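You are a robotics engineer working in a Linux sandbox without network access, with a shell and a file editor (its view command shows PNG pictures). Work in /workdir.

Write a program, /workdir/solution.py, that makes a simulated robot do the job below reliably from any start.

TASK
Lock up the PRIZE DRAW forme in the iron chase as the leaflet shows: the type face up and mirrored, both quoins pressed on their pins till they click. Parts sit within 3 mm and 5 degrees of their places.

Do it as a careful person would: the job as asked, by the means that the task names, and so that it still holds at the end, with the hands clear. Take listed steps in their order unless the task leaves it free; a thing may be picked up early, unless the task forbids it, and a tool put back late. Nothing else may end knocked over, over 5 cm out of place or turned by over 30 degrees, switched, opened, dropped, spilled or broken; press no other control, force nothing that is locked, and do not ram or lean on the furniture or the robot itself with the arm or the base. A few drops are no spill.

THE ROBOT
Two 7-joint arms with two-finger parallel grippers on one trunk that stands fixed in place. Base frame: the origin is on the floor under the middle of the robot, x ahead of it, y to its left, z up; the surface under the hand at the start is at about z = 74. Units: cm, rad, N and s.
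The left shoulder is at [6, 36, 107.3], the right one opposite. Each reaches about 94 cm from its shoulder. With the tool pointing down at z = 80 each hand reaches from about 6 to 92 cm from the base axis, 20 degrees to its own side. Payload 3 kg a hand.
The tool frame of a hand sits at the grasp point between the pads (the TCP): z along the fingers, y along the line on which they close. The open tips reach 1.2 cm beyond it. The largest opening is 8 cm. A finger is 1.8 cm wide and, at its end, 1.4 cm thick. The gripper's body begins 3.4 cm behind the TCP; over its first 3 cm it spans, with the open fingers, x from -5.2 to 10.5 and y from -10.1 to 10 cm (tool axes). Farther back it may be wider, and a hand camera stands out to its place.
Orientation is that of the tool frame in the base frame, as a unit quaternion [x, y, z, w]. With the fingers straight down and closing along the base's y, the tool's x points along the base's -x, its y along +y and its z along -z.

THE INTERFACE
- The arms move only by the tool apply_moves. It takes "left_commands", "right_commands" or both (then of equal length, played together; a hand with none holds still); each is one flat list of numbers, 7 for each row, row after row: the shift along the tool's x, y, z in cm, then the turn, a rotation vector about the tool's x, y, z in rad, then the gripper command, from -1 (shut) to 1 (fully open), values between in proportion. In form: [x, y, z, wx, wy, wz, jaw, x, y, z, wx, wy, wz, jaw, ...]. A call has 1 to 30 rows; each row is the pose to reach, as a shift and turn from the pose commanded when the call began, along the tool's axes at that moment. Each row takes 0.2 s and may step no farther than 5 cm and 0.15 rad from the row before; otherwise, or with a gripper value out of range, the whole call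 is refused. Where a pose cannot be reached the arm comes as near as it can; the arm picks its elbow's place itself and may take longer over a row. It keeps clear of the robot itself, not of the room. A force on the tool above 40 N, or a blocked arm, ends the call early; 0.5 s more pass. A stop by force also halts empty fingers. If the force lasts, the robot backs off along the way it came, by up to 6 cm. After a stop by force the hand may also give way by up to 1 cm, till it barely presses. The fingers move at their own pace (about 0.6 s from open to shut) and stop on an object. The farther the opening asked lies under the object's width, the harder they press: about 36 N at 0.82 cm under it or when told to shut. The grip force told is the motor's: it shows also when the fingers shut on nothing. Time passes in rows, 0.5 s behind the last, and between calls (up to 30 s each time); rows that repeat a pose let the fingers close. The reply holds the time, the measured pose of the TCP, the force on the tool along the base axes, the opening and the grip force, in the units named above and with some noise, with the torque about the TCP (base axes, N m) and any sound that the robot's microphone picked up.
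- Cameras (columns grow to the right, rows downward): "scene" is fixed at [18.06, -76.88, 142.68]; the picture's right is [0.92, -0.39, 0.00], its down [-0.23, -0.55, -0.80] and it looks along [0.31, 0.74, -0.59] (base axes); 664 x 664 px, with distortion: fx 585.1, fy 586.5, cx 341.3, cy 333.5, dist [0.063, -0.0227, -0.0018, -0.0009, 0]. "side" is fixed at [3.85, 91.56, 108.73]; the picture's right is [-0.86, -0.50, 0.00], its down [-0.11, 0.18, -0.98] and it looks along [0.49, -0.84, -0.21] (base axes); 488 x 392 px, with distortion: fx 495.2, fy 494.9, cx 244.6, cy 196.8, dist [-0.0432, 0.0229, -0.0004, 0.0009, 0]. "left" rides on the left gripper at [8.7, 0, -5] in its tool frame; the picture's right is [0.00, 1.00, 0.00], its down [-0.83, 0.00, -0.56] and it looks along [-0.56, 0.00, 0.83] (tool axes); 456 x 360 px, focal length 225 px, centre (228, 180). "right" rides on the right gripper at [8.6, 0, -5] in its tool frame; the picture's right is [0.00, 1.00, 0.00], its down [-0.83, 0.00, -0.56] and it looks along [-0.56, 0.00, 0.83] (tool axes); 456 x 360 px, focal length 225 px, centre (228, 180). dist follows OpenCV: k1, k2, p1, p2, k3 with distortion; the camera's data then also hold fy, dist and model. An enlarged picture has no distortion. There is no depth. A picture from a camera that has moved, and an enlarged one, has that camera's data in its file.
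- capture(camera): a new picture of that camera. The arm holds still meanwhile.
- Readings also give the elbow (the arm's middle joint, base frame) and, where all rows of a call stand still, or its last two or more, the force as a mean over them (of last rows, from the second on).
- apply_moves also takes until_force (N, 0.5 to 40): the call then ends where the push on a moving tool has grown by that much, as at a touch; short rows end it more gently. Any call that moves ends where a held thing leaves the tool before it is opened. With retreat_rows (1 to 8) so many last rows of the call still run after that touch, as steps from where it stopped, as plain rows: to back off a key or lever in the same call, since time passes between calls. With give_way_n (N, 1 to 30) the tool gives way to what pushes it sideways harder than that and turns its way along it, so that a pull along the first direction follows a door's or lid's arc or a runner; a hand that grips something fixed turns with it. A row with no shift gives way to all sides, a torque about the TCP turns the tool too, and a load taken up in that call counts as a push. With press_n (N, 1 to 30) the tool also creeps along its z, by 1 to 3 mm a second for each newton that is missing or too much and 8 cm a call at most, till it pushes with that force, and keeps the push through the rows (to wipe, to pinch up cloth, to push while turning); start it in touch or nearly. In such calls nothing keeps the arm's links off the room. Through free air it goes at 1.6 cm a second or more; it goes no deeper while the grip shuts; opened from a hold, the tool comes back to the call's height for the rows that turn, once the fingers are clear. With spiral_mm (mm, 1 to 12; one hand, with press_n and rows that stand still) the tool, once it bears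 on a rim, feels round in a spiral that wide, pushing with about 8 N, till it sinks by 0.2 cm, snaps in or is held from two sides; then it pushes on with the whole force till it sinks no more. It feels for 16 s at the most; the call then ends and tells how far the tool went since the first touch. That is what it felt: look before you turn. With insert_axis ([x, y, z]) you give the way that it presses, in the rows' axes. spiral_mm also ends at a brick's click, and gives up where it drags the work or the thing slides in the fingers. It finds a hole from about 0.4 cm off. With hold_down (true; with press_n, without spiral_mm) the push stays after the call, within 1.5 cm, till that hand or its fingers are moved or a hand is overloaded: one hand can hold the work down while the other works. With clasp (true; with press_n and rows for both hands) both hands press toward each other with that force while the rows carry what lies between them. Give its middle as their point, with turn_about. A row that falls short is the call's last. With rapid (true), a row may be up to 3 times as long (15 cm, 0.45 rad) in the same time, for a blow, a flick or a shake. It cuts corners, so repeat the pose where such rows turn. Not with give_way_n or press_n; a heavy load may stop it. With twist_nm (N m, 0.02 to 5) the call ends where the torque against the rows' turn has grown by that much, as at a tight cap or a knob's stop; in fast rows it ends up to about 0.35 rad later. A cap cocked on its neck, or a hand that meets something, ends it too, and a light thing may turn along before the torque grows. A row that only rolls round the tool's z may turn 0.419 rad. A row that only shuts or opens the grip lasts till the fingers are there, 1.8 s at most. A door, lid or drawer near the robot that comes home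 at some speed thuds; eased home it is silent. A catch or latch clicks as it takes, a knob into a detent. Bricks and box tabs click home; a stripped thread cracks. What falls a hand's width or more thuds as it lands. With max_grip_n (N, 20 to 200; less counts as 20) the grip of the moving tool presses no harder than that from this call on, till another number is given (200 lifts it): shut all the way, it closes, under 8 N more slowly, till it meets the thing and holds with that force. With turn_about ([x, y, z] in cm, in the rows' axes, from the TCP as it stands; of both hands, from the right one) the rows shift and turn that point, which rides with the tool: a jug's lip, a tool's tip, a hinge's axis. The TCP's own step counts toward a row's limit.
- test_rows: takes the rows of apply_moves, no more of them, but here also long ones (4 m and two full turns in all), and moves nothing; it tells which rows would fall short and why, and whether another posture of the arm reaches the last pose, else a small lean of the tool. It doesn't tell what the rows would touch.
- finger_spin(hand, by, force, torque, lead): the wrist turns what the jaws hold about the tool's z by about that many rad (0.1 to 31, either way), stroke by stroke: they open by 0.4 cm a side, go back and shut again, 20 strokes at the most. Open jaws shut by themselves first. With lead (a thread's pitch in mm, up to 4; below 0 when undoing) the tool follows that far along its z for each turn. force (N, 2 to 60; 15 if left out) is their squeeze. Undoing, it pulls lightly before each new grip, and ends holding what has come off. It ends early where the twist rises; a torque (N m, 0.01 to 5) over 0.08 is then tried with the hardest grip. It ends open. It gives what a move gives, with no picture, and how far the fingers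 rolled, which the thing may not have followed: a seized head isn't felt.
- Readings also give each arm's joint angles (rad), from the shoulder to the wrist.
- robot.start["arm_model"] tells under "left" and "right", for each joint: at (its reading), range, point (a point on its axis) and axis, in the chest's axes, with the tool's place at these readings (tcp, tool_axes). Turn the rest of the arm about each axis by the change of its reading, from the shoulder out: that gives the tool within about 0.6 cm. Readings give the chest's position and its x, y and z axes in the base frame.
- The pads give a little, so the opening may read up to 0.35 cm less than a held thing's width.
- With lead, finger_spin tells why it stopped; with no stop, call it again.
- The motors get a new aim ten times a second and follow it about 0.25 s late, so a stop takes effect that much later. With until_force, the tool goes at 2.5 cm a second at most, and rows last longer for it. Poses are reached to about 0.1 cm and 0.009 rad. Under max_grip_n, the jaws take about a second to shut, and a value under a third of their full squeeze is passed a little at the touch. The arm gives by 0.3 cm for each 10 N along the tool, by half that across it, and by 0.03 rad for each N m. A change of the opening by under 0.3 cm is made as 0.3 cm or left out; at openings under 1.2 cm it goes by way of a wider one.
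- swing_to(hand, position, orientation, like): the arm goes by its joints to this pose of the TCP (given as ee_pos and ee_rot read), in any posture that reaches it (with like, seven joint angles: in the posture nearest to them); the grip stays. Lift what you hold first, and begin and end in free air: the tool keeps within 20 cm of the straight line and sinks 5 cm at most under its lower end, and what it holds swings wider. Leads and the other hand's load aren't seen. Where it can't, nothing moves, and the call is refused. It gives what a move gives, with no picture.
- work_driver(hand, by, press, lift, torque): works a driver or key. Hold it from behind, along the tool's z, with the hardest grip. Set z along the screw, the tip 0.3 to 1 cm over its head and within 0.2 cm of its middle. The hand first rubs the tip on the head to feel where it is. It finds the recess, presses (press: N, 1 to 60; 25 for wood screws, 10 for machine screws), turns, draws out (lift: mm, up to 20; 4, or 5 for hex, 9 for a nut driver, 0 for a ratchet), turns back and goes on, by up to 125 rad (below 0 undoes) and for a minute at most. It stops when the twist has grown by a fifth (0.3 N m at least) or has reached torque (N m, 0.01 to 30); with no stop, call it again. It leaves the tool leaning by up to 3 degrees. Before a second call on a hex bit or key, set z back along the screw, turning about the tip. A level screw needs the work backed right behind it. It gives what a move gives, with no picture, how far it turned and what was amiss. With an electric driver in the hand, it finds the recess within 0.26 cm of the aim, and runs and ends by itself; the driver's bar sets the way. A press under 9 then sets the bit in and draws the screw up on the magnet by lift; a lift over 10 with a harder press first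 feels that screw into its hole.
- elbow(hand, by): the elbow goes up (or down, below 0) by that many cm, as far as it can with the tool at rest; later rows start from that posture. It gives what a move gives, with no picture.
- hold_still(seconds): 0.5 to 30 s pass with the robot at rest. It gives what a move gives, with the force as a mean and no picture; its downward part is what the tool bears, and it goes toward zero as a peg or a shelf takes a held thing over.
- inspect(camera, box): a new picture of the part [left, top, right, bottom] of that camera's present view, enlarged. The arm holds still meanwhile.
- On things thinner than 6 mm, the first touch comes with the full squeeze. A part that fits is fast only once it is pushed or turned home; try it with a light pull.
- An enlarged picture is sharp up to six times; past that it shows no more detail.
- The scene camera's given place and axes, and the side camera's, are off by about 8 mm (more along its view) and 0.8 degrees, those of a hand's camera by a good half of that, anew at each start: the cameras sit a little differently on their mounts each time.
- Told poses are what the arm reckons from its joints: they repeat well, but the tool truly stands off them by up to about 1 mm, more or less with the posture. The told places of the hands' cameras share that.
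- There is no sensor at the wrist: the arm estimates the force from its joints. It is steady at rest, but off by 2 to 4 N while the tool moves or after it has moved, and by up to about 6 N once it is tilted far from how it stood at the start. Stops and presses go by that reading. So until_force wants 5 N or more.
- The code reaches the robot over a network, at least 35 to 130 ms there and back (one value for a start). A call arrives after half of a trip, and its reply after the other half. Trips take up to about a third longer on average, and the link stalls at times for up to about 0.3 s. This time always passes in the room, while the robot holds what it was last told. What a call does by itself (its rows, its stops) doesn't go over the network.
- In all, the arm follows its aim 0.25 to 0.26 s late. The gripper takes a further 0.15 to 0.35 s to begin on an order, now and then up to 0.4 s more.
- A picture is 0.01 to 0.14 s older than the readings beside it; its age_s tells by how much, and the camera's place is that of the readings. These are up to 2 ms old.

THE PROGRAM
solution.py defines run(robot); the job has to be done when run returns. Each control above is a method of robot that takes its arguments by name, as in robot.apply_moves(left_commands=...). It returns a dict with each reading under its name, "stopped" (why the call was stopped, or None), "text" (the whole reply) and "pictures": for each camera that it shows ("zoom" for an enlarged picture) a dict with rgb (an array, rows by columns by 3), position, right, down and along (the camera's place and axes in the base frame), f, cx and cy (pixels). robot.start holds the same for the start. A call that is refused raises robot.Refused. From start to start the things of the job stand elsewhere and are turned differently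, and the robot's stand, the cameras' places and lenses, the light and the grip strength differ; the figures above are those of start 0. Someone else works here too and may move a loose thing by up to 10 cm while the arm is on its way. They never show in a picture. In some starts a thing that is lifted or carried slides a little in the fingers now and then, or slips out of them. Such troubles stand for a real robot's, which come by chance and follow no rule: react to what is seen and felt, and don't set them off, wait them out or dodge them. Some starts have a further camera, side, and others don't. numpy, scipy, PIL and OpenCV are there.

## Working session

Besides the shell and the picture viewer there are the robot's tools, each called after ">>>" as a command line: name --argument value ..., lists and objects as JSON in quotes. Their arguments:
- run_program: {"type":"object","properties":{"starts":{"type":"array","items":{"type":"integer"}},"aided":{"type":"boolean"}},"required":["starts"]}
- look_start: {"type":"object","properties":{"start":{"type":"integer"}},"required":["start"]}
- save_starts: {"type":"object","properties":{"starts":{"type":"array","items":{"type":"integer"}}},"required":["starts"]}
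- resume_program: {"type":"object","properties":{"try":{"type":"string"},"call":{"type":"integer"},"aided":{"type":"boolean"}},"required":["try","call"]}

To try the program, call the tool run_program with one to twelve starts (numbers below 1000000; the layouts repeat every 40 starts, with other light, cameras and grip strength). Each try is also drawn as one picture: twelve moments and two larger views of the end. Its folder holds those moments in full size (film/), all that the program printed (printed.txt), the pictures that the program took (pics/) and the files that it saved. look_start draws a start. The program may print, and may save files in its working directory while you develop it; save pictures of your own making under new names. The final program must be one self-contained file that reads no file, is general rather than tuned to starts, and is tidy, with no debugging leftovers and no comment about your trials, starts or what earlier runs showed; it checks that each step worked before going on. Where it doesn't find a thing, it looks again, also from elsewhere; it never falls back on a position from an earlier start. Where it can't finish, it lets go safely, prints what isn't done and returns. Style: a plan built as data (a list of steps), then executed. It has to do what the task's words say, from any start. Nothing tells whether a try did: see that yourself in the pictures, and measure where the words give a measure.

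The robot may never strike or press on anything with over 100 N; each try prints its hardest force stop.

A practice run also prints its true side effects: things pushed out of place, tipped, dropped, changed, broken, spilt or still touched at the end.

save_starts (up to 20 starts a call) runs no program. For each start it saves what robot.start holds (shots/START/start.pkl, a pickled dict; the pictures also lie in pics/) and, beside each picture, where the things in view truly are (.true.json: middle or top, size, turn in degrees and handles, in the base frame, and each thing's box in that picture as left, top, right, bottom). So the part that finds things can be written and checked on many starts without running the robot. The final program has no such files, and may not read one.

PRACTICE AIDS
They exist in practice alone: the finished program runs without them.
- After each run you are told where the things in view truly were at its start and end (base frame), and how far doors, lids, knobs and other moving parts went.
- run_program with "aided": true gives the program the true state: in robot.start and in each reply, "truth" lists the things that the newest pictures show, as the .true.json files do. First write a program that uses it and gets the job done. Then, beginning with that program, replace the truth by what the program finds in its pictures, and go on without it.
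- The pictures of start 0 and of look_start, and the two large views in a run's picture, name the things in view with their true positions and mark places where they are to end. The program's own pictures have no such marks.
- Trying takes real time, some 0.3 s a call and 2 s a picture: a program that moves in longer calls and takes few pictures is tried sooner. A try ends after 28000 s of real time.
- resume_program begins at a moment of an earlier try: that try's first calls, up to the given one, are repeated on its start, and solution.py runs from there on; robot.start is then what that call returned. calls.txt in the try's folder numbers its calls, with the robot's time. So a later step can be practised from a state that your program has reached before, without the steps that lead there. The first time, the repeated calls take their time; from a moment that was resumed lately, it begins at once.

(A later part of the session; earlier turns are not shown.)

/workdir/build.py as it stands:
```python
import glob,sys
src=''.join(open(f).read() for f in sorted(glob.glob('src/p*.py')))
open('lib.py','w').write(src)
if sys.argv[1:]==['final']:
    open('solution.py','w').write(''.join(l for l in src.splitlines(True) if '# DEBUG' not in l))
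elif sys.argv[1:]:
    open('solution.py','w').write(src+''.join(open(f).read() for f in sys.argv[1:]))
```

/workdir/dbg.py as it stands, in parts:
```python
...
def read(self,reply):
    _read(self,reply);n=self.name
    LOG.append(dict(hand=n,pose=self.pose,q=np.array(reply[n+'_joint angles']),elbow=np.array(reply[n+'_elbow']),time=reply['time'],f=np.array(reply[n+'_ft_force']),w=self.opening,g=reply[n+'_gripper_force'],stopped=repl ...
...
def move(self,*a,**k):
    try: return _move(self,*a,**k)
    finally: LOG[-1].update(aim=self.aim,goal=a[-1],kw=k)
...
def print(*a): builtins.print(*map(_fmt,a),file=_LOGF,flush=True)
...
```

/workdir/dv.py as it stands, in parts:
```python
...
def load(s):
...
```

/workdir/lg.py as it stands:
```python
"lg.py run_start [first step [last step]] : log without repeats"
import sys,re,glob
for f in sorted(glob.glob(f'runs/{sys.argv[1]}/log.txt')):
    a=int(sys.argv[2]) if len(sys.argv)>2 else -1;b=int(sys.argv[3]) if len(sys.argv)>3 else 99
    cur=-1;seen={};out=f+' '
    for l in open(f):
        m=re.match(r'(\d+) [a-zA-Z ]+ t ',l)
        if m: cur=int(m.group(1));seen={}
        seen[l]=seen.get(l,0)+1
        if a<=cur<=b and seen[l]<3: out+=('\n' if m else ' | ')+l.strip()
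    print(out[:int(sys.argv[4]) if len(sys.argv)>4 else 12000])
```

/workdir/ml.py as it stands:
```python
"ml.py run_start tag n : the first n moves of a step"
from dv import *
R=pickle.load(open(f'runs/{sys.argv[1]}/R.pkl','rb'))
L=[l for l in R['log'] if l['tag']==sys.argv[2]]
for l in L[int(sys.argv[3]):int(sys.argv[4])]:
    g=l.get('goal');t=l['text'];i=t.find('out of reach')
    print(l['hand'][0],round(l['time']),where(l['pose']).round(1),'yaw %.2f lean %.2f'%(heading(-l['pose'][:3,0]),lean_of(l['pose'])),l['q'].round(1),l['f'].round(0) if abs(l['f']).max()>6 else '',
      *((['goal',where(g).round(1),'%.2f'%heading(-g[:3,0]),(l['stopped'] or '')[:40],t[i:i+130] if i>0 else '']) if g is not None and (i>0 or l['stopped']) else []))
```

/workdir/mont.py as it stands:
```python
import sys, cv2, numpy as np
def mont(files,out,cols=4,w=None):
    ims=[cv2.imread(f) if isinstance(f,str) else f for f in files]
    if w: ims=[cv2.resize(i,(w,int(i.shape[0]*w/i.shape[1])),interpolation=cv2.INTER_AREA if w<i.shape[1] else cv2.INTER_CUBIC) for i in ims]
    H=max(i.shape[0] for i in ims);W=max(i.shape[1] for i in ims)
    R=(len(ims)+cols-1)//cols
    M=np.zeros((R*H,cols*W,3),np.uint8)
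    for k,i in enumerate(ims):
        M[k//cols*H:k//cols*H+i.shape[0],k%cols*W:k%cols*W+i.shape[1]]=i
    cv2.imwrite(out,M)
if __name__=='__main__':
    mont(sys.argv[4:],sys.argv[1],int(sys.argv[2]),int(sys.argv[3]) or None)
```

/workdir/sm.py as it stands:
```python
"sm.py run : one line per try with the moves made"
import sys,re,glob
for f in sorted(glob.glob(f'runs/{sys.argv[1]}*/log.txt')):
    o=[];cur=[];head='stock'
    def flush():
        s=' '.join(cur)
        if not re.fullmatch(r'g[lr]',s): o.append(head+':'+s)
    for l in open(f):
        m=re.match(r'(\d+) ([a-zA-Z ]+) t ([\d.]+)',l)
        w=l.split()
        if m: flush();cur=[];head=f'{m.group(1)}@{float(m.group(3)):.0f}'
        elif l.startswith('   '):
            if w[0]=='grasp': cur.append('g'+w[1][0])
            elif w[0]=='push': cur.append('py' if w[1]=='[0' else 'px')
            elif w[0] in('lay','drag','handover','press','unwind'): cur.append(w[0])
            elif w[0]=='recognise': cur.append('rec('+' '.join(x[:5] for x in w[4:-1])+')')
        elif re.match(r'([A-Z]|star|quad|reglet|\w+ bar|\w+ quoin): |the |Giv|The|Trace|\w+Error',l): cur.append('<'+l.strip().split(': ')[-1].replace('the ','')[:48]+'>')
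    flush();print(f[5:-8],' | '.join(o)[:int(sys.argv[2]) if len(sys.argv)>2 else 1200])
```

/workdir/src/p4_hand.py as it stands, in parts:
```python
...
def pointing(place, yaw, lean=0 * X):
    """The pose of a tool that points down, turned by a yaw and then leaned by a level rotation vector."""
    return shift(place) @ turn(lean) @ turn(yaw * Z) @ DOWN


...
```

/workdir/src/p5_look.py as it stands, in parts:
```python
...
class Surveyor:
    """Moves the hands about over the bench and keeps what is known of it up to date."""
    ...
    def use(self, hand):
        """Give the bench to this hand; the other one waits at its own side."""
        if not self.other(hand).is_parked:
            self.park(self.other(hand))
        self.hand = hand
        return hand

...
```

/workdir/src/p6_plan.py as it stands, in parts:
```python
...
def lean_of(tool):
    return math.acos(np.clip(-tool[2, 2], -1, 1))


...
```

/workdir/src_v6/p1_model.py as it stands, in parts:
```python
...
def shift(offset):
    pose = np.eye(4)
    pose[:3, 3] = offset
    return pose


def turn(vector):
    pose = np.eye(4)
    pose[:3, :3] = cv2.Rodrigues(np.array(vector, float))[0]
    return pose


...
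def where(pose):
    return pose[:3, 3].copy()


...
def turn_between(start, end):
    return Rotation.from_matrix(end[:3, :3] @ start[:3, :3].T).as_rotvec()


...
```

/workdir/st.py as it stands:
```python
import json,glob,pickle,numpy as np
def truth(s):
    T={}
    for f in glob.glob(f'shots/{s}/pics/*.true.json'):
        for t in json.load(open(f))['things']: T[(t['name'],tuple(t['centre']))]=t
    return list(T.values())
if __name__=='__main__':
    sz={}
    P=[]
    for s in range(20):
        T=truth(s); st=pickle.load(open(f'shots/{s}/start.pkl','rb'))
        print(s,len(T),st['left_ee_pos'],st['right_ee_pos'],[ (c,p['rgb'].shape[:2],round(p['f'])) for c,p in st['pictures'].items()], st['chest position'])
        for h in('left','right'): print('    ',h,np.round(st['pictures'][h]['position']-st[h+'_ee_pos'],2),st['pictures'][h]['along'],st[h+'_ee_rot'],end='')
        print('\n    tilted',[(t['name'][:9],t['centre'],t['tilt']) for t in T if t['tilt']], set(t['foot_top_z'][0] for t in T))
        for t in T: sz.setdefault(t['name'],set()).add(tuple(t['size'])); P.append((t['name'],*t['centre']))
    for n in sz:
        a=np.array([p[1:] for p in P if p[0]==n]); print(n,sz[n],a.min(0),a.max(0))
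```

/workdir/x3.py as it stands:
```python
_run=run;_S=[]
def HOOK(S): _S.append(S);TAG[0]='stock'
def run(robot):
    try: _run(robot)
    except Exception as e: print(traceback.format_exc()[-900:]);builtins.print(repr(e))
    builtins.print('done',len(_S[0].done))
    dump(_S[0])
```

```bash
cd /workdir && python build.py dbg.py x3.py && timeout 550 python smoke.py | tail -3; tail -3 log.txt
```

```text
done 18
   chase 0.9 [0 0 0] 0
   audit 5.52e-13
The forme is locked up.
```

>>> run_program --starts '[24,25,26,27,28]'

```text
start 24: the program ran to its end; ended at 1050 s after 617 calls; force stops 0; side effects: none; picture: runs/021_start24/film.png
truly, at the start (base frame, cm): letter p block middle [75.9, 32.2, 76.4], turned 64.0 degrees; letter r block middle [44.7, 24.0, 76.1], turned 105.0 degrees; letter i block middle [74.0, 13.7, 76.4], turned 40.0 degrees; letter z block middle [64.0, 45.7, 75.4], turned -97.0 degrees; letter e block middle [51.1, 38.4, 76.4], turned -174.0 degrees; star ornament middle [45.9, 15.1, 76.4], turned -118.0 degrees; letter d block middle [44.4, 41.2, 75.8], turned -179.0 degrees; letter r block middle [57.8, 39.0, 76.4], turned 154.0 degrees; letter a block middle [73.1, 41.0, 76.4], turned 146.0 degrees; letter w block middle [63.6, 24.9, 76.4], turned 101.0 degrees; metal quad middle [54.3, 24.8, 76.0], turned -139.0 degrees; long furniture bar middle [54.9, -13.7, 76.0], turned -3.0 degrees; long furniture bar middle [63.2, -20.3, 76.0], turned 0.0 degrees; thin reglet middle [71.4, -24.7, 76.0], turned -175.0 degrees; short furniture bar middle [76.2, -32.6, 76.0], turned -134.0 degrees; short furniture bar middle [54.4, -25.8, 76.0], turned 70.0 degrees
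truly, at the end (base frame, cm): letter p block middle [64.1, -2.3, 76.8], turned -90.0 degrees; letter r block middle [57.8, 1.3, 76.8], turned -90.0 degrees; letter i block middle [64.1, 3.4, 76.8], turned 90.0 degrees; letter z block middle [64.1, 5.8, 76.8], turned -90.0 degrees; letter e block middle [64.1, 8.6, 76.8], turned -90.0 degrees; star ornament middle [64.1, 11.9, 76.8], turned -90.0 degrees; letter d block middle [54.5, 30.8, 76.4], turned 36.0 degrees; letter r block middle [64.1, 0.9, 76.8], turned -90.0 degrees; letter a block middle [57.8, 4.8, 76.8], turned -90.0 degrees; letter w block middle [57.8, 9.1, 76.8], turned -90.0 degrees; metal quad middle [57.8, 12.8, 76.4], turned -90.0 degrees; long furniture bar middle [54.9, -13.7, 76.0], turned -3.0 degrees; long furniture bar middle [67.5, 4.1, 76.4], turned 90.0 degrees; thin reglet middle [61.0, 5.0, 76.4], turned -90.0 degrees; short furniture bar middle [60.9, 15.0, 76.4], turned -90.0 degrees; short furniture bar middle [54.4, -25.8, 76.0], turned 70.0 degrees
done 13

start 25: the program ran to its end; ended at 1180 s after 614 calls; force stops 0; side effects: none; picture: runs/021_start25/film.png
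truly, at the start (base frame, cm): letter p block middle [73.4, 36.7, 76.4], turned 110.0 degrees; letter r block middle [47.0, 21.4, 76.4], turned -173.0 degrees; letter i block middle [55.9, 21.3, 76.4], turned 160.0 degrees; letter z block middle [65.3, 38.5, 76.4], turned -90.0 degrees; letter e block middle [47.8, 29.6, 76.4], turned -129.0 degrees; star ornament middle [66.6, 24.6, 76.4], turned -99.0 degrees; letter d block middle [74.9, 24.7, 76.4], turned -6.0 degrees; letter r block middle [58.7, 36.7, 76.4], turned 152.0 degrees; letter a block middle [75.6, 44.4, 76.0], turned 126.0 degrees; letter w block middle [65.3, 31.5, 76.4], turned -90.0 degrees; metal quad middle [65.7, 44.9, 75.1], turned -13.0 degrees; long furniture bar middle [63.2, -15.5, 76.0], turned 0.0 degrees; long furniture bar middle [46.5, -18.6, 76.0], turned -96.0 degrees; thin reglet middle [65.7, -24.9, 76.0], turned 0.0 degrees; short furniture bar middle [66.8, -29.6, 76.0], turned 101.0 degrees; short furniture bar middle [72.4, -37.2, 75.0], turned -80.0 degrees
truly, at the end (base frame, cm): letter p block middle [64.2, -2.3, 76.8], turned -90.0 degrees; letter r block middle [64.2, 0.9, 76.8], turned -90.0 degrees; letter i block middle [64.2, 3.5, 76.8], turned 90.0 degrees; letter z block middle [64.2, 5.8, 76.8], turned -90.0 degrees; letter e block middle [64.2, 8.6, 76.8], turned -90.0 degrees; star ornament middle [64.2, 12.0, 76.8], turned -90.0 degrees; letter d block middle [57.9, -2.1, 76.8], turned -90.0 degrees; letter r block middle [57.9, 1.3, 76.8], turned -90.0 degrees; letter a block middle [57.9, 4.8, 76.8], turned -90.0 degrees; letter w block middle [57.9, 9.1, 76.8], turned -90.0 degrees; metal quad middle [57.9, 12.8, 76.4], turned -90.0 degrees; long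 furniture bar middle [67.6, 4.1, 76.4], turned 90.0 degrees; long furniture bar middle [54.5, 4.0, 76.4], turned -90.0 degrees; thin reglet middle [61.0, 5.1, 76.4], turned -90.0 degrees; short furniture bar middle [61.0, 15.0, 76.4], turned 90.0 degrees; short furniture bar middle [61.0, -4.9, 76.4], turned -90.0 degrees
done 18

start 26: the program ran to its end; ended at 943 s after 517 calls; force stops 0; side effects: none; picture: runs/021_start26/film.png
truly, at the start (base frame, cm): letter p block middle [68.1, 36.5, 76.4], turned -90.0 degrees; letter r block middle [40.8, 23.8, 76.4], turned 162.0 degrees; letter i block middle [44.3, 37.2, 76.4], turned 37.0 degrees; letter z block middle [55.3, 49.1, 76.0], turned 31.0 degrees; letter e block middle [40.8, 14.4, 76.4], turned 28.0 degrees; star ornament middle [60.3, 29.5, 76.4], turned -90.0 degrees; letter d block middle [40.3, 49.4, 75.9], turned 79.0 degrees; letter r block middle [70.6, 24.7, 76.4], turned -94.0 degrees; letter a block middle [47.9, 44.7, 76.4], turned -56.0 degrees; letter w block middle [59.7, 38.7, 76.4], turned 72.0 degrees; metal quad middle [68.6, 41.5, 76.0], turned 112.0 degrees; long furniture bar middle [58.2, -10.5, 76.0], turned 0.0 degrees; long furniture bar middle [58.2, -15.3, 76.0], turned 0.0 degrees; thin reglet middle [60.7, -19.9, 76.0], turned 0.0 degrees; short furniture bar middle [66.3, -28.2, 76.0], turned -26.0 degrees; short furniture bar middle [51.2, -30.8, 75.8], turned -59.0 degrees
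truly, at the end (base frame, cm): letter p block middle [59.6, 2.8, 76.8], turned -91.0 degrees; letter r block middle [59.6, 6.0, 76.8], turned -91.0 degrees; letter i block middle [59.7, 8.6, 76.8], turned 89.0 degrees; letter z block middle [59.7, 10.9, 76.8], turned -91.0 degrees; letter e block middle [59.7, 13.7, 76.8], turned -91.0 degrees; star ornament middle [59.8, 17.1, 76.8], turned -91.0 degrees; letter d block middle [53.2, 3.1, 76.8], turned -91.0 degrees; letter r block middle [53.3, 6.5, 76.8], turned -91.0 degrees; letter a block middle [53.3, 10.0, 76.8], turned -91.0 degrees; letter w block middle [53.4, 14.4, 76.8], turned -91.0 degrees; metal quad middle [53.5, 18.0, 76.4], turned 89.0 degrees; long furniture bar middle [63.0, 9.2, 76.4], turned 89.0 degrees; long furniture bar middle [49.9, 9.3, 76.4], turned 89.0 degrees; thin reglet middle [56.5, 10.2, 76.4], turned 89.0 degrees; short furniture bar middle [56.7, 20.2, 76.4], turned -91.0 degrees; short furniture bar middle [56.3, 0.3, 76.4], turned -91.0 degrees
done 18

start 27: the program ran to its end; ended at 899 s after 495 calls; force stops 0; side effects: none; picture: runs/021_start27/film.png
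truly, at the start (base frame, cm): letter p block middle [78.1, 29.6, 75.7], turned 0.0 degrees; letter r block middle [57.7, 24.7, 76.4], turned -117.0 degrees; letter i block middle [46.5, 4.1, 76.4], turned -11.0 degrees; letter z block middle [45.0, 12.1, 76.2], turned -126.0 degrees; letter e block middle [45.9, 33.5, 76.4], turned -78.0 degrees; star ornament middle [65.3, 24.5, 76.4], turned -90.0 degrees; letter d block middle [49.8, 21.4, 76.4], turned -173.0 degrees; letter r block middle [72.9, 41.7, 76.4], turned -58.0 degrees; letter a block middle [56.9, 40.2, 76.4], turned -58.0 degrees; letter w block middle [65.3, 31.5, 76.4], turned -90.0 degrees; metal quad middle [75.2, 0.5, 76.0], turned 168.0 degrees; long furniture bar middle [63.2, -15.5, 76.0], turned 0.0 degrees; long furniture bar middle [63.2, -20.3, 76.0], turned 0.0 degrees; thin reglet middle [65.7, -24.9, 76.0], turned 0.0 degrees; short furniture bar middle [69.2, -30.0, 76.0], turned -90.0 degrees; short furniture bar middle [68.1, -37.9, 75.0], turned 91.0 degrees
truly, at the end (base frame, cm): letter p block middle [64.2, -2.4, 76.8], turned -90.0 degrees; letter r block middle [64.2, 0.8, 76.8], turned -90.0 degrees; letter i block middle [64.2, 3.4, 76.8], turned -90.0 degrees; letter z block middle [64.2, 5.7, 76.8], turned -90.0 degrees; letter e block middle [64.2, 8.5, 76.8], turned -90.0 degrees; star ornament middle [64.2, 11.9, 76.8], turned -90.0 degrees; letter d block middle [57.9, -2.2, 76.8], turned -90.0 degrees; letter r block middle [57.9, 1.2, 76.8], turned -90.0 degrees; letter a block middle [57.9, 4.7, 76.8], turned -90.0 degrees; letter w block middle [57.9, 9.1, 76.8], turned -90.0 degrees; metal quad middle [57.9, 12.7, 76.4], turned 90.0 degrees; long furniture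 bar middle [67.6, 4.0, 76.4], turned 90.0 degrees; long furniture bar middle [54.5, 4.0, 76.4], turned -90.0 degrees; thin reglet middle [61.0, 5.0, 76.4], turned 90.0 degrees; short furniture bar middle [61.0, 14.9, 76.4], turned -90.0 degrees; short furniture bar middle [61.0, -5.0, 76.4], turned -90.0 degrees
done 18

start 28: the program ran to its end; ended at 882 s after 501 calls; force stops 0; side effects: none; picture: runs/021_start28/film.png
truly, at the start (base frame, cm): letter p block middle [77.3, 29.3, 76.2], turned -113.0 degrees; letter r block middle [49.5, 21.9, 76.4], turned -58.0 degrees; letter i block middle [66.5, 39.4, 76.4], turned 3.0 degrees; letter z block middle [75.5, 21.2, 76.4], turned 8.0 degrees; letter e block middle [44.5, 35.4, 76.0], turned -38.0 degrees; star ornament middle [69.6, 23.0, 76.4], turned -156.0 degrees; letter d block middle [46.9, 43.5, 76.2], turned 48.0 degrees; letter r block middle [60.8, 40.6, 76.4], turned -159.0 degrees; letter a block middle [53.8, 40.5, 76.4], turned -96.0 degrees; letter w block middle [65.3, 31.5, 76.4], turned -90.0 degrees; metal quad middle [72.2, 44.1, 75.6], turned -178.0 degrees; long furniture bar middle [58.9, -15.3, 76.0], turned -6.0 degrees; long furniture bar middle [63.2, -20.3, 76.0], turned 0.0 degrees; thin reglet middle [65.7, -24.9, 76.0], turned 0.0 degrees; short furniture bar middle [74.6, -31.6, 76.0], turned -81.0 degrees; short furniture bar middle [51.7, -33.4, 76.0], turned 68.0 degrees
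truly, at the end (base frame, cm): letter p block middle [64.2, -2.3, 76.8], turned -90.0 degrees; letter r block middle [64.2, 0.9, 76.8], turned -90.0 degrees; letter i block middle [64.2, 3.4, 76.8], turned -90.0 degrees; letter z block middle [64.2, 5.8, 76.8], turned -90.0 degrees; letter e block middle [64.2, 8.6, 76.8], turned -90.0 degrees; star ornament middle [64.2, 11.9, 76.8], turned -90.0 degrees; letter d block middle [57.8, -2.1, 76.8], turned -90.0 degrees; letter r block middle [57.8, 1.3, 76.8], turned -90.0 degrees; letter a block middle [57.8, 4.8, 76.8], turned -90.0 degrees; letter w block middle [57.8, 9.1, 76.8], turned -90.0 degrees; metal quad middle [57.8, 12.8, 76.4], turned -90.0 degrees; long furniture bar middle [54.4, 4.1, 76.4], turned -90.0 degrees; long furniture bar middle [67.6, 4.1, 76.4], turned 90.0 degrees; thin reglet middle [61.0, 5.0, 76.4], turned 90.0 degrees; short furniture bar middle [61.0, 15.0, 76.4], turned -90.0 degrees; short furniture bar middle [61.0, -4.9, 76.4], turned 90.0 degrees
done 18
```

```bash
cd /workdir; python sm.py 021 900; python lg.py 021_start24 13 13 2500
```

```text
021_start24 stock:rec(Z 0.794 False) | 0@124:gr py | 1@197:gr px | 4@297:gl lay gl <a closer look shows how Z truly lies> gr | 5@383:gl px | 6@422:gl px | 7@468:gl px py | 8@521:gr py | 9@565:gl px | 11@633:gl px | 12@680:gr px | 13@730:gl <a pose was out of reach> unwind <a pose was out of reach> unwind <a pose was out of reach> lay unwind <a pose was out of reach> lay unwind <a pose was out of reach> lay unwind <a pose was out of reach> lay unwind <a pose was out of reach> lay unwind <a pose was out of reach> lay unwind <a pose was out of reach> lay unwind <a pose was out of reach> lay unwind <a pose was out of reach> lay unwind <a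 pose was out of reach> lay unwind <a pose was out of reach> lay unwind <a pose was out of reach> lay unwind <a pose was out of reach> lay unwind <a pose was out of reach> lay unwind <a pose was out of reach> lay unwind <a pose was out of reach> lay unwind <a pose was ou
021_start25 stock:rec(short bar 0.861 False) rec(quad 0.641 False) rec(A 0.785 True) | 0@162:gr py | 1@214:gr px | 2@250:gl px | 4@309:gl px | 5@346:gl py px | 6@392:gl py | 7@427:gl drag | 8@473:gr py | 9@515:gl <quad is not where it was> rec(quad 0.667 False) gl lay gl px | 11@677:gl py px | 12@733:gl px | 13@778:gl py | 14@821:gr handover <a pose was out of reach> lay unwind gl lay gl lay gl drag px <fingers came down on something> px | 16@1074:gl press | 17@1124:gr press <The forme is locked up.>
021_start26 stock: | 0@72:gr py py | 1@155:gr px | 5@279:gl px | 7@340:gl <held thing left tool; commanded pose is now meas> rec(P 0.876 True) gl | 8@400:gr py | 9@442:gl px | 11@507:gl px | 12@547:gl px | 13@586:gl <D is not where it was> rec(D 0.921 True) gl <held thing left tool; commanded pose is now meas> rec(D 0.878 True) gl drag px | 14@706:gr py | 15@742:gr <a closer look shows how long bar truly lies> gl lay gr | 16@843:gl press | 17@890:gr press <The forme is locked up.>
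021_start27 stock: | 0@68:gr py | 1@142:gr px | 2@185:gl py px | 4@257:gr <a closer look shows how Z truly lies> gr px | 5@309:gl px | 7@375:gl px | 8@418:gr py | 9@457:gl px | 11@523:gl px | 12@561:gl px | 13@600:gl px <fingers came down on something> px | 14@645:gr <a closer look shows how short bar truly lies> gr handover unwind drag px | 15@744:gr py | 16@794:gl press | 17@841:gr press <The forme is locked up.>
021_start28 stock:rec(D 0.77 True) rec(P 0.787 True) | 0@121:gr py | 1@165:gr px | 4@259:gl px py | 5@302:gl px py | 6@346:gl <R is not where it was> rec(R 0.755 True) gr | 7@394:gl drag | 8@437:gr py | 9@480:gl px | 10@523:gl drag px | 11@574:gl px | 12@610:gl px | 13@648:gl px | 14@691:gr drag | 16@768:gl press | 17@815:gr press press <The forme is locked up.>
runs/021_start24/log.txt 
13 D t 730.5 pic 93 | grasp left [0 0 1.16] lean 0.46 open 5.2 | hover 0.91 [0.12 0.04 -0.07] 0.476 | rival 0.778 | width -0.08 | D: a pose was out of reach | unwind left [0.407 0.593 0.148 1.83 2.82 -0.569 -3.66] | -> [0.302 0.255 0.248 1.85 2.81 -0.569 -3.66] | D: a pose was out of reach | unwind left [0.276 0.272 0.295 1.85 2.77 -0.564 -3.66] | -> [0.162 0.257 0.396 1.87 2.76 -0.571 -3.66] | lay left [49.22 31.06 76.53] 0 0 | unwind left [0.138 0.276 0.445 1.87 2.71 -0.569 -3.66] | -> [0.051 0.253 0.518 1.89 2.71 -0.569 -3.66] | lay left [49.22 31.06 76.53] 0 0 | unwind left [-0.197 0.307 0.742 1.97 2.62 -0.567 -3.66] | -> [-0.431 0.248 0.969 1.98 2.62 -0.572 -3.66] | unwind left [-0.119 0.483 0.353 2.04 2.86 -0.571 -2.95] | -> [-0.747 0.162 1.01 2.04 2.85 -0.569 -2.94] | lay left [52.22 31.06 76.53] 0 0 | unwind left [-0.482 0.223 0.726 2.06 2.86 -0.572 -3.61] | -> [-0.826 0.147 1.07 2.06 2.88 -0.571 -3.63] | lay left [52.22 31.06 76.53] 0 0 | unwind left [-0.595 0.197 0.836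 2.06 2.85 -0.574 -3.59] | -> [-0.84 0.15 1.07 2.06 2.88 -0.574 -3.62] | unwind left [-0.314 0.309 0.529 2.04 2.85 -0.567 -2.9] | -> [-0.752 0.157 0.969 2.04 2.88 -0.572 -2.94] | unwind left [-0.415 0.244 0.628 2.04 2.85 -0.574 -3.53] | -> [-0.74 0.152 0.951 2.04 2.88 -0.571 -3.55] | unwind left [-0.578 0.264 0.824 2.09 2.74 -0.569 -3.65] | -> [-1 0.176 1.25 2.08 2.76 -0.574 -3.66] | unwind left [-0.173 0.478 0.37 2.05 2.83 -0.574 -2.91] | -> [-0.782 0.143 0.993 2.05 2.87 -0.571 -2.94] | unwind left [-0.604 0.257 0.85 2.09 2.73 -0.574 -3.64] | -> [-1.03 0.173 1.28 2.09 2.75 -0.571 -3.66] | unwind left [-0.52 0.239 0.744 2.07 2.8 -0.571 -3.64] | -> [-0.895 0.147 1.12 2.07 2.82 -0.569 -3.66] | unwind left [-0.283 0.304 0.483 2.04 2.85 -0.569 -2.96] | -> [-0.754 0.145 0.955 2.04 2.88 -0.569 -2.98] | unwind left [-0.419 0.227 0.621 2.05 2.85 -0.569 -3.5] | -> [-0.723 0.145 0.923 2.04 2.88 -0.571 -3.52] | unwind left [-0.522 0.269 0.757 2.09 2.75 -0.569 -3.66] | -> [-1.02 0.169 1.27 2.09 2.75 -0.571 -3.66] | unwind left [-0.148 0.473 0.346 2.05 2.84 -0.574 -2.92] | -> [-0.75 0.143 0.962 2.05 2.85 -0.574 -2.92] | unwind left [-0.583 0.246 0.822 2.09 2.75 -0.565 -3.65] | -> [-1.01 0.162 1.25 2.09 2.76 -0.567 -3.66] | unwind left [-0.515 0.237 0.742 2.07 2.79 -0.571 -3.64] | -> [-0.906 0.15 1.13 2.07 2.82 -0.567 -3.66] | unwind left [-0.286 0.307 0.485 2.04 2.85 -0.572 -2.95] | -> [-0.686 0.14 0.887 2.04 2.88 -0.571 -2.98] | unwind left [-0.41 0.227 0.613 2.04 2.85
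```

```bash
cd /workdir && python ml.py 021_start24 13 0 40
```

```text
r 742 [ 42.1 -47.9 107.4] yaw 0.80 lean 0.00 [-0.1 -0.5 -0.2  2.6 -0.1  1.1 -1. ] 
l 747 [41.  41.3 82.3] yaw 1.59 lean 0.46 [-0.1  0.1  0.   2.7  2.8  0.1 -1.3] 
l 751 [43.8 41.2 76.9] yaw 1.58 lean 0.49 [-0.1  0.3 -0.   2.5  2.9  0.2 -1.4] 
l 753 [43.8 41.2 76.9] yaw 1.58 lean 0.49 [-0.1  0.3 -0.   2.5  2.9  0.2 -1.4] 
l 754 [43.9 41.2 81.1] yaw 1.58 lean 0.49 [-0.   0.2 -0.1  2.6  2.8  0.1 -1.2] 
l 759 [50.7 18.5 84.2] yaw -0.79 lean 0.24 [-0.   0.5  0.7  2.1  2.2 -0.5 -2.6] 
l 761 [52.1 13.5 84.1] yaw -1.30 lean 0.20 [ 0.4  0.6  0.1  1.8  2.8 -0.6 -3.7]  goal [57.6 -4.2 81.7] -3.14  out of reach, approached as far as the arm can: row 5 (row 5: joint 6, 7 at its end (1 is at the shoulder); short by 1.1 cm and 0.
l 762 [52.1 13.5 84.1] yaw -1.30 lean 0.20 [ 0.4  0.6  0.1  1.8  2.8 -0.6 -3.7] 
l 762 [52.1 13.5 84.1] yaw -1.30 lean 0.20 [ 0.4  0.6  0.1  1.8  2.8 -0.6 -3.7] 
l 764 [ 56.3  11.4 101.7] yaw -1.35 lean 0.51 [ 0.3  0.3  0.2  1.8  2.8 -0.6 -3.6] 
l 765 [ 56.2  12.4 101.7] yaw -1.34 lean 0.51 [ 0.3  0.3  0.2  1.9  2.8 -0.6 -3.7]  goal [ 55.   48.  107.3] -0.80  out of reach, approached as far as the arm can: row 1 (row 1: joint 6, 7 at its end (1 is at the shoulder); short by 3.1 cm and 0.
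l 766 [ 56.1  11.9 101. ] yaw -1.39 lean 0.50 [ 0.3  0.3  0.3  1.9  2.8 -0.6 -3.7]  goal [57.6 -4.2 81.7] -3.14  out of reach, approached as far as the arm can: row 1 (row 1: joint 6, 7 at its end (1 is at the shoulder); short by 0.7 cm and 0.
l 767 [ 56.2  11.9 100.9] yaw -1.39 lean 0.50 [ 0.3  0.3  0.3  1.9  2.8 -0.6 -3.7] 
l 768 [ 56.2  11.9 101. ] yaw -1.39 lean 0.50 [ 0.3  0.3  0.3  1.9  2.8 -0.6 -3.7] 
l 769 [ 56.3  12.  101.7] yaw -1.39 lean 0.51 [ 0.2  0.3  0.3  1.8  2.8 -0.6 -3.7] 
l 770 [ 56.1  12.9 101.7] yaw -1.38 lean 0.51 [ 0.2  0.3  0.4  1.9  2.8 -0.6 -3.7]  goal [ 55.   48.  107.3] -0.80  out of reach, approached as far as the arm can: row 1 (row 1: joint 6, 7 at its end (1 is at the shoulder); short by 3.0 cm and 0.
l 771 [ 56.1  12.5 101. ] yaw -1.42 lean 0.50 [ 0.1  0.3  0.4  1.9  2.7 -0.6 -3.7]  goal [57.6 -4.2 81.7] -3.14  out of reach, approached as far as the arm can: row 1 (row 1: joint 6, 7 at its end (1 is at the shoulder); short by 0.8 cm and 0.
l 772 [ 56.1  12.5 101. ] yaw -1.42 lean 0.50 [ 0.1  0.3  0.4  1.9  2.7 -0.6 -3.7] 
l 773 [ 56.1  12.5 101. ] yaw -1.42 lean 0.50 [ 0.1  0.3  0.4  1.9  2.7 -0.6 -3.7] 
l 774 [ 56.1  12.4 101.7] yaw -1.43 lean 0.51 [ 0.1  0.3  0.5  1.9  2.7 -0.6 -3.7] 
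l 775 [ 56.   13.5 101.7] yaw -1.41 lean 0.51 [ 0.1  0.3  0.5  1.9  2.7 -0.6 -3.7]  goal [ 55.   48.  107.3] -0.80  out of reach, approached as far as the arm can: row 1 (row 1: joint 6, 7 at its end (1 is at the shoulder); short by 3.4 cm and 0.
l 777 [54.8 16.8 97.9] yaw -1.43 lean 0.43 [-0.2  0.3  0.7  2.   2.6 -0.6 -3.7]  goal [49.2 31.1 81.9] -1.57  out of reach, approached as far as the arm can: row 2 (row 2: joint 6, 7 at its end (1 is at the shoulder); short by 2.8 cm and 0.
l 778 [54.8 16.7 98. ] yaw -1.43 lean 0.43 [-0.2  0.3  0.7  2.   2.6 -0.6 -3.7] 
l 778 [54.8 16.7 98. ] yaw -1.43 lean 0.43 [-0.2  0.3  0.7  2.   2.6 -0.6 -3.7] 
l 780 [ 55.2  16.4 102. ] yaw -1.44 lean 0.50 [-0.4  0.2  0.9  2.   2.6 -0.6 -3.7] 
l 781 [ 55.2  17.4 102. ] yaw -1.43 lean 0.50 [-0.4  0.2  1.   2.   2.6 -0.6 -3.7]  goal [ 55.   48.  107.3] -0.80  out of reach, approached as far as the arm can: row 1 (row 1: joint 6, 7 at its end (1 is at the shoulder); short by 3.0 cm and 0.
l 784 [50.1 28.9 85. ] yaw -0.23 lean 0.10 [-0.1  0.5  0.4  2.   2.9 -0.6 -3. ]  goal [49.2 31.1 81.9] -0.00  out of reach, approached as far as the arm can: row 11 (row 11: joint 5, 6 at its end (1 is at the shoulder); short by 1.9 cm and 
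l 785 [50.1 28.9 85. ] yaw -0.23 lean 0.10 [-0.1  0.5  0.4  2.   2.9 -0.6 -3. ] 
l 786 [50.1 28.9 85. ] yaw -0.23 lean 0.10 [-0.1  0.5  0.4  2.   2.9 -0.6 -3. ] 
l 788 [ 54.9  28.  102.4] yaw -0.23 lean 0.46 [-0.7  0.2  1.   2.   2.9 -0.6 -2.9] 
l 788 [ 54.9  28.  102.3] yaw -0.23 lean 0.46 [-0.7  0.2  1.   2.   2.9 -0.6 -2.9]  goal [ 55.   48.  107.3] -0.80  out of reach, approached as far as the arm can: row 1 (row 1: joint 5, 6 at its end (1 is at the shoulder); short by 3.4 cm and 0.
l 791 [53.6 28.7 97.7] yaw -0.91 lean 0.36 [-0.5  0.2  0.7  2.1  2.9 -0.6 -3.6]  goal [49.2 31.1 81.9] 3.14  out of reach, approached as far as the arm can: row 6 (row 6: joint 5, 6, 7 at its end (1 is at the shoulder); short by 0.5 cm and
l 792 [53.6 28.7 97.7] yaw -0.91 lean 0.36 [-0.5  0.2  0.7  2.1  2.9 -0.6 -3.6] 
l 792 [53.6 28.7 97.7] yaw -0.91 lean 0.36 [-0.5  0.2  0.7  2.1  2.9 -0.6 -3.6] 
l 794 [ 54.3  28.6 102.4] yaw -0.95 lean 0.46 [-0.8  0.1  1.1  2.1  2.9 -0.6 -3.6] 
l 795 [ 54.3  28.7 102.4] yaw -0.95 lean 0.46 [-0.8  0.1  1.1  2.1  2.9 -0.6 -3.6]  goal [ 55.   48.  107.3] -0.80  out of reach, approached as far as the arm can: row 1 (row 1: joint 5, 6, 7 at its end (1 is at the shoulder); short by 3.9 cm and
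l 796 [54.  29.  99.3] yaw -0.91 lean 0.39 [-0.6  0.2  0.8  2.1  2.9 -0.6 -3.6]  goal [52.2 31.1 81.9] -0.79  out of reach, approached as far as the arm can: row 1 (row 1: joint 5, 6, 7 at its end (1 is at the shoulder); short by 1.0 cm and
l 797 [54.  29.  99.3] yaw -0.91 lean 0.39 [-0.6  0.2  0.8  2.1  2.8 -0.6 -3.6] 
l 798 [54.  29.  99.3] yaw -0.91 lean 0.39 [-0.6  0.2  0.8  2.1  2.8 -0.6 -3.6] 
l 799 [ 54.4  29.1 102.4] yaw -0.92 lean 0.45 [-0.8  0.2  1.1  2.1  2.9 -0.6 -3.6] 
```

```bash
cd /workdir && cat t_sw.py | head -60; cat x2.py | head -30; python - <<'E'
import pickle,numpy as np
S=pickle.load(open('shots/0/start.pkl','rb'))
m=S['arm_model']['left']
for k,v in m.items(): print(k,np.round(v,2).tolist())
E
```

```text
from dv import *
import matplotlib;matplotlib.use('Agg')
def run(robot):
    S=Surveyor(robot)
    h=S.use(S.hands[0])
    def go(T,**k):
        try: h.move(T,**k)
        except Setback as e: print('   !',h.reply['text'].split('as far as the arm can')[-1][:90].split('\n')[0])
    def show(t): l=LOG[-1];print(t,l['q'],l['elbow'].round(),'strain %.1f'%h.strain(h.pose),'err',where(h.pose)-where(h.aim),(turn_between(h.aim,h.pose)*1e3).round())
    for P in([60,-20,90],[60,5,85]):
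        for lean in(0,.15):
            for y in(0,1.5,3,3.5,1.5,0,-.8,-1.2,0):
                go(pointing(P,y,-lean*bearing(y+PI/2)));show((P[1],lean,y))
    for T in(pointing([55,0,86],0),pointing([60,-5,86],1.5),pointing([50,5,86],3.1)):
        go(T);show('arr')
        for k in range(3): h.read(robot.hold_still(seconds=.7));show('hold')
        go(shift(-4*Z)@T,pace=.5,until_force=8);show('down')
        go(shift(.3*X)@h.aim,pace=.15,until_force=8);show('side')
    dump(S)
at [0.06, -0.38, 0.05, 2.6, 0.03, 0.92, 0.09]
range [[-2.86, 2.86], [-1.73, 1.73], [-2.86, 2.86], [0.1, 3.04], [-2.86, 2.86], [-0.58, 3.12], [-3.65, 2.08]]
point [[6.0, 36.0, 0.0], [6.0, 36.0, 0.0], [-5.68, 36.68, 29.35], [1.93, 35.79, 32.4], [37.33, 32.26, 15.76], [37.33, 32.26, 15.76], [46.09, 31.44, 5.06]]
axis [[0.0, 0.0, -1.0], [0.06, 1.0, 0.0], [0.37, -0.02, -0.93], [0.11, 0.99, 0.02], [-0.79, 0.07, 0.6], [0.09, 1.0, 0.0], [0.0, 0.0, 1.0]]Traceback (most recent call last):
  File "<stdin>", line 4, in <module>
    return _wrapfunc(a, 'round', decimals=decimals, out=out)
    return _wrapit(obj, method, *args, **kwds)
    result = getattr(arr, method)(*args, **kwds)
numpy._core._exceptions._UFuncOutputCastingError: Cannot cast ufunc 'multiply' output from dtype('float64') to dtype('bool') with casting rule 'same_kind'
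```

```bash
cd /workdir && cat > fk.py <<'E'
from dv import *
S0=pickle.load(open('shots/0/start.pkl','rb'))
def fk(q,h='left'):
    m=S0['arm_model'][h];T=np.eye(4)
    for a,p,ax,x in zip(m['at'],m['point'],m['axis'],q):
        p=np.array(p);T=T@shift(p)@turn(np.array(ax)*(x-a))@shift(-p)
    E=shift(m['tcp']);ta=m['tool_axes'];E[:3,:3]=np.array([ta[k] for k in 'xyz'] if isinstance(ta,dict) else ta).T
    return shift(S0['chest position'])@T@E
def ik(T,like,h='left'):
    def r(q): P=fk(q,h);return np.r_[where(P)-where(T),30*turn_between(P,T),.01*(q-like)]
    return least_squares(r,np.array(like,float)).x
E
cat > e.py <<'E'
from fk import *
print({k:v for k,v in S0['arm_model']['left'].items() if k not in('at','range','point','axis')})
q1=ik(pointing([55,48,107.3],-.8),S0['left_joint angles']);print(q1.round(2))
for q0 in([0.302,0.255,0.248,1.85,2.81,-0.569,-3.66],[-0.747,0.162,1.01,2.04,2.85,-0.569,-2.94]):
    q0=np.array(q0)
    for s in np.linspace(0,1,7):
        P=fk(q0+s*(q1-q0));print(where(P).round(1),round(lean_of(P),2))
E
python e.py
```

```text
{'slides': [False, False, False, False, False, False, False], 'tcp': [46.09, 31.44, -4.94], 'tool_axes': [[-1.0, -0.0003, 0.0002], [-0.0003, 1.0, 0.0], [-0.0002, 0.0, -1.0]]}
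[-0.05 -0.13 -0.18  2.21 -0.03  1.06 -1.02]
[ 56.2  12.4 101.8] 0.51
[ 66.1  20.8 106.9] 0.84
[ 71.7  26.  112.7] 1.04
[ 72.9  28.9 115.7] 1.02
[ 70.2  32.2 114.6] 0.81
[ 64.1  38.4 110.7] 0.45
[ 55.   48.  107.3] 0.0
[ 54.9  28.  102.3] 0.46
[ 63.   35.9 105.2] 0.78
[ 68.6  39.  110.3] 0.98
[ 70.5  38.6 113.5] 0.98
[ 68.5  38.2 113. ] 0.78
[ 63.  41. 110.] 0.43
[ 55.   48.  107.3] 0.0
```

```bash
cd /workdir && cat > x4.py <<'E'
def run(robot):
    S=Surveyor(robot);P=builtins.print
    h=S.use(S.hands[1])
    def go(T,**k):
        try: h.move(T,**k)
        except Setback as e: P('   !',h.reply['text'].split('as far as the arm can')[-1][:90].split('\n')[0])
        P(where(h.pose).round(),np.round(h.joints,2))
    def swing(T,like):
        try: h.read(robot.swing_to(hand='left',position=where(T).tolist(),orientation=Rotation.from_matrix(T[:3,:3]).as_quat().tolist(),like=like));h.aim=T;P('swung',h.reply['stopped'],np.round(h.joints,2));return True
        except robot.Refused as e: P('refused',e)
    go(pointing([50,41,88],1.59,-.46*Y))
    go(pointing([38,41,87],1.59,-.46*Y))
    go(pointing([44,41,86],1.59,-.46*Y))
    go(pointing([57,-4,88],-3.1))
    go(h.aloft)
    like=list(robot.start['left_joint angles'])
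    P(type(like[0]))
    swing(h.aside,like) or swing(h.aim,like) or swing(h.rest,like)
E
python build.py dbg.py x4.py
```

```text
(no output)
```

>>> run_program --starts '[24]'

```text
start 24: the program ran to its end; ended at 22 s after 8 calls; force stops 0; side effects: none; picture: runs/022_start24/film.png
truly, at the start (base frame, cm): letter p block middle [75.9, 32.2, 76.4], turned 64.0 degrees; letter r block middle [44.7, 24.0, 76.1], turned 105.0 degrees; letter i block middle [74.0, 13.7, 76.4], turned 40.0 degrees; letter z block middle [64.0, 45.7, 75.4], turned -97.0 degrees; letter e block middle [51.1, 38.4, 76.4], turned -174.0 degrees; star ornament middle [45.9, 15.1, 76.4], turned -118.0 degrees; letter d block middle [44.4, 41.2, 75.8], turned -179.0 degrees; letter r block middle [57.8, 39.0, 76.4], turned 154.0 degrees; letter a block middle [73.1, 41.0, 76.4], turned 146.0 degrees; letter w block middle [63.6, 24.9, 76.4], turned 101.0 degrees; metal quad middle [54.3, 24.8, 76.0], turned -139.0 degrees; long furniture bar middle [54.9, -13.7, 76.0], turned -3.0 degrees; long furniture bar middle [63.2, -20.3, 76.0], turned 0.0 degrees; thin reglet middle [71.4, -24.7, 76.0], turned -175.0 degrees; short furniture bar middle [76.2, -32.6, 76.0], turned -134.0 degrees; short furniture bar middle [54.4, -25.8, 76.0], turned 70.0 degrees
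truly, at the end (base frame, cm): letter p block middle [75.9, 32.2, 76.4], turned 64.0 degrees; letter r block middle [44.7, 24.0, 76.1], turned 105.0 degrees; letter i block middle [74.0, 13.7, 76.4], turned 40.0 degrees; letter z block middle [64.0, 45.7, 75.4], turned -97.0 degrees; letter e block middle [51.1, 38.4, 76.4], turned -174.0 degrees; star ornament middle [45.9, 15.1, 76.4], turned -118.0 degrees; letter d block middle [44.4, 41.2, 75.8], turned -179.0 degrees; letter r block middle [57.8, 39.0, 76.4], turned 154.0 degrees; letter a block middle [73.1, 41.0, 76.4], turned 146.0 degrees; letter w block middle [63.6, 24.9, 76.4], turned 101.0 degrees; metal quad middle [54.3, 24.8, 76.0], turned -139.0 degrees; long furniture bar middle [54.9, -13.7, 76.0], turned -3.0 degrees; long furniture bar middle [63.2, -20.3, 76.0], turned 0.0 degrees; thin reglet middle [71.4, -24.7, 76.0], turned -175.0 degrees; short furniture bar middle [76.2, -32.6, 76.0], turned -134.0 degrees; short furniture bar middle [54.4, -25.8, 76.0], turned 70.0 degrees
[50. 41. 88.] [ 0.2   0.11 -0.1   2.56  1.85 -0.04 -0.16]
[38. 41. 87.] [ 0.16 -0.1  -0.19  2.77  2.62 -0.01 -1.07]
[44. 41. 86.] [ 0.21  0.07 -0.18  2.62  2.44  0.   -0.83]
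   ! : row 3 (row 3: joint 5, 6 at its end (1 is at the shoulder); short by 0.8 cm and 0.07 rad
[51. 16. 87.] [ 0.4   0.49  0.12  1.92  2.86 -0.57 -3.48]
[ 55.  14. 102.] [ 0.32  0.2   0.22  1.92  2.83 -0.57 -3.45]
<class 'float'>
swung None [ 0.65 -0.2  -0.86  2.21 -0.17  1.07 -0.9 ]
```

```bash
cd /workdir && grep -n -i "swing" runs/021_start24/calls.txt | head -5; grep -n -B3 -A2 -m1 -i "swing" runs/021_start24/calls.txt | cut -c1-300; grep -c -i swing runs/021_start2[57]/calls.txt;  awk '$0 ~ /76[3-6]\./' runs/021_start24/calls.txt | cut -c1-200 | head; python lg.py 021_start25 14 14 2500; python lg.py 021_start27 14 14 1500
```

```text
577:577 1048.3 s swing_to
574-574 1040.1 s apply_moves
575-575 1041.9 s apply_moves
576-576 1043.3 s apply_moves
577:577 1048.3 s swing_to
578-578 1049.6 s apply_moves
runs/021_start25/calls.txt:1
runs/021_start27/calls.txt:1
375 764.5 s apply_moves
376 765.4 s apply_moves
377 766.4 s apply_moves
runs/021_start25/log.txt 
14 short bar t 821.1 pic 113 | grasp right [1.05 -4.57 0] lean 0.26 open 3.27 | hover 0.93 [0.01 0.04 0] 0 | rival 0 | width -0.03 | in hand 0.65 0.65 [-0.18 0 -0.05] [0.02] | handover right [0.9 -4.77 0] [0 4.57 -0.79] | width -0.08 | short bar: a pose was out of reach | lay left [52.26 27.9 76.1] 0 0 | in hand 0.66 0.66 [-0.14 0.02 -0.06] [-0.02] | unwind right [2.86 0.291 -2.25 2.49 2.85 -0.389 -3.6] | -> [0.651 -0.197 -0.855 2.21 -0.168 1.06 -0.909] | seen 0.92 0 | grasp left [0 0 -0.79] lean 0 open 3.81 | hover 0.92 [0.07 0.11 0] 0 | width -0.08 | lay left [55.26 27.91 76.1] 0 0 | in hand 0.77 0.77 [-0.05 0.03 0.1] [-0.02] | seen 0.83 0 | grasp left [0 0 -0.79] lean 0 open 3.81 | hover 0.86 [-0.1 -0.16 0] 0 | lay left [52.26 27.9 76.1] 0 0 | in hand 0.5 0.5 [-0.05 0.01 -0.01] [-0.01] | seen 0.88 0 | chase 0.67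 [0 -0.02 0] 0.0004 | chase 0.74 [0.02 -0.11 0] -0.0017 | audit 0.226 | grasp left [0 -5.26 -0.79] lean 0 open 3.81 | hover 0.87 [0.03 0.1 0] 0 | width -0.05 | in hand 0.94 0.94 [0 0 0] [0.01] | chase 0.61 [-0.08 0.08 0] -0.0028 | landing [-0.16 -1.6 0.21] | chase 0.7 [0.03 0.09 0] -0.0005 | seen 0.86 0 | lag [1.74 0.22] | drag left [59.37 -4.92 78.3] [1.9 0 0] | chase 0.64 [0.05 -0.01 0] -0.0015 | seen 0.68 0 | lag [0.15 0.28] | push [-1 0 0] left 3.2 [13.39 1 2.25] -1.6 | short bar: the fingers came down on something | chase 0.67 [-0.05 0 0] -0.0001 | seen 0.91 0 | lag [0.12 0.41] | push [-1 0 0] left 3.2 [13.51 0.5 2.25] -1.6 | chase 0.68 [-0.01 0.05 0] 0.0001 | seen 0.98 0 | chase 0.7 [-0.02 0.08 0] 0.0002 | chase 0.76 [0 -0.13 0] -0.0009 | audit 0.227 | lag [0.09 0.02]
runs/021_start27/log.txt 
14 short bar t 645.4 pic 90 | grasp right [0 5.26 0.79] lean 0 open 2.81 | hover 0.31 [0.41 -0.13 0] 0 | rival 2.61 | short bar: a closer look shows how the short bar truly lies | grasp right [-1.05 4.57 0] lean 0 open 2.67 | hover 0.97 [-0.37 0.22 0.27] 0 | rival 0 | width -0.03 | in hand 0.92 0.92 [-0.05 0.03 0.06] [0.01] | handover right [-1.07 4.63 -0.04] [0 -5.26 -0.79] | width -0.08 | unwind right [2.73 0.663 -1.84 2.93 -0.014 -0.087 -0.562] | -> [1.42 -1.08 -1.26 2.13 -1 1.55 -0.321] | in hand 0.95 0.95 [-0.37 0 -0.08] [-0.02] | chase 0.71 [0.22 0.07 0] 0.0009 | landing [-0.16 -1.6 0.18] | chase 0.74 [-0.1 0.01 0] -0.0004 | seen 0.93 0 | lag [1.79 0.12] | drag left [59.24 -5.1 78.25] [1.95 -0.01 0] | chase 0.74 [0.01 -0.03 0] 0.0001 | seen 0.89 0 | lag [-0.02 0.32] | push [-1 0 0] left 3.2 [13.42 0.5 2.25] -1.6 | chase 0.79 [-0.02 0.08 0] -0.0003 | seen 0.95 0 | lag [-0.01 -0.01]
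```

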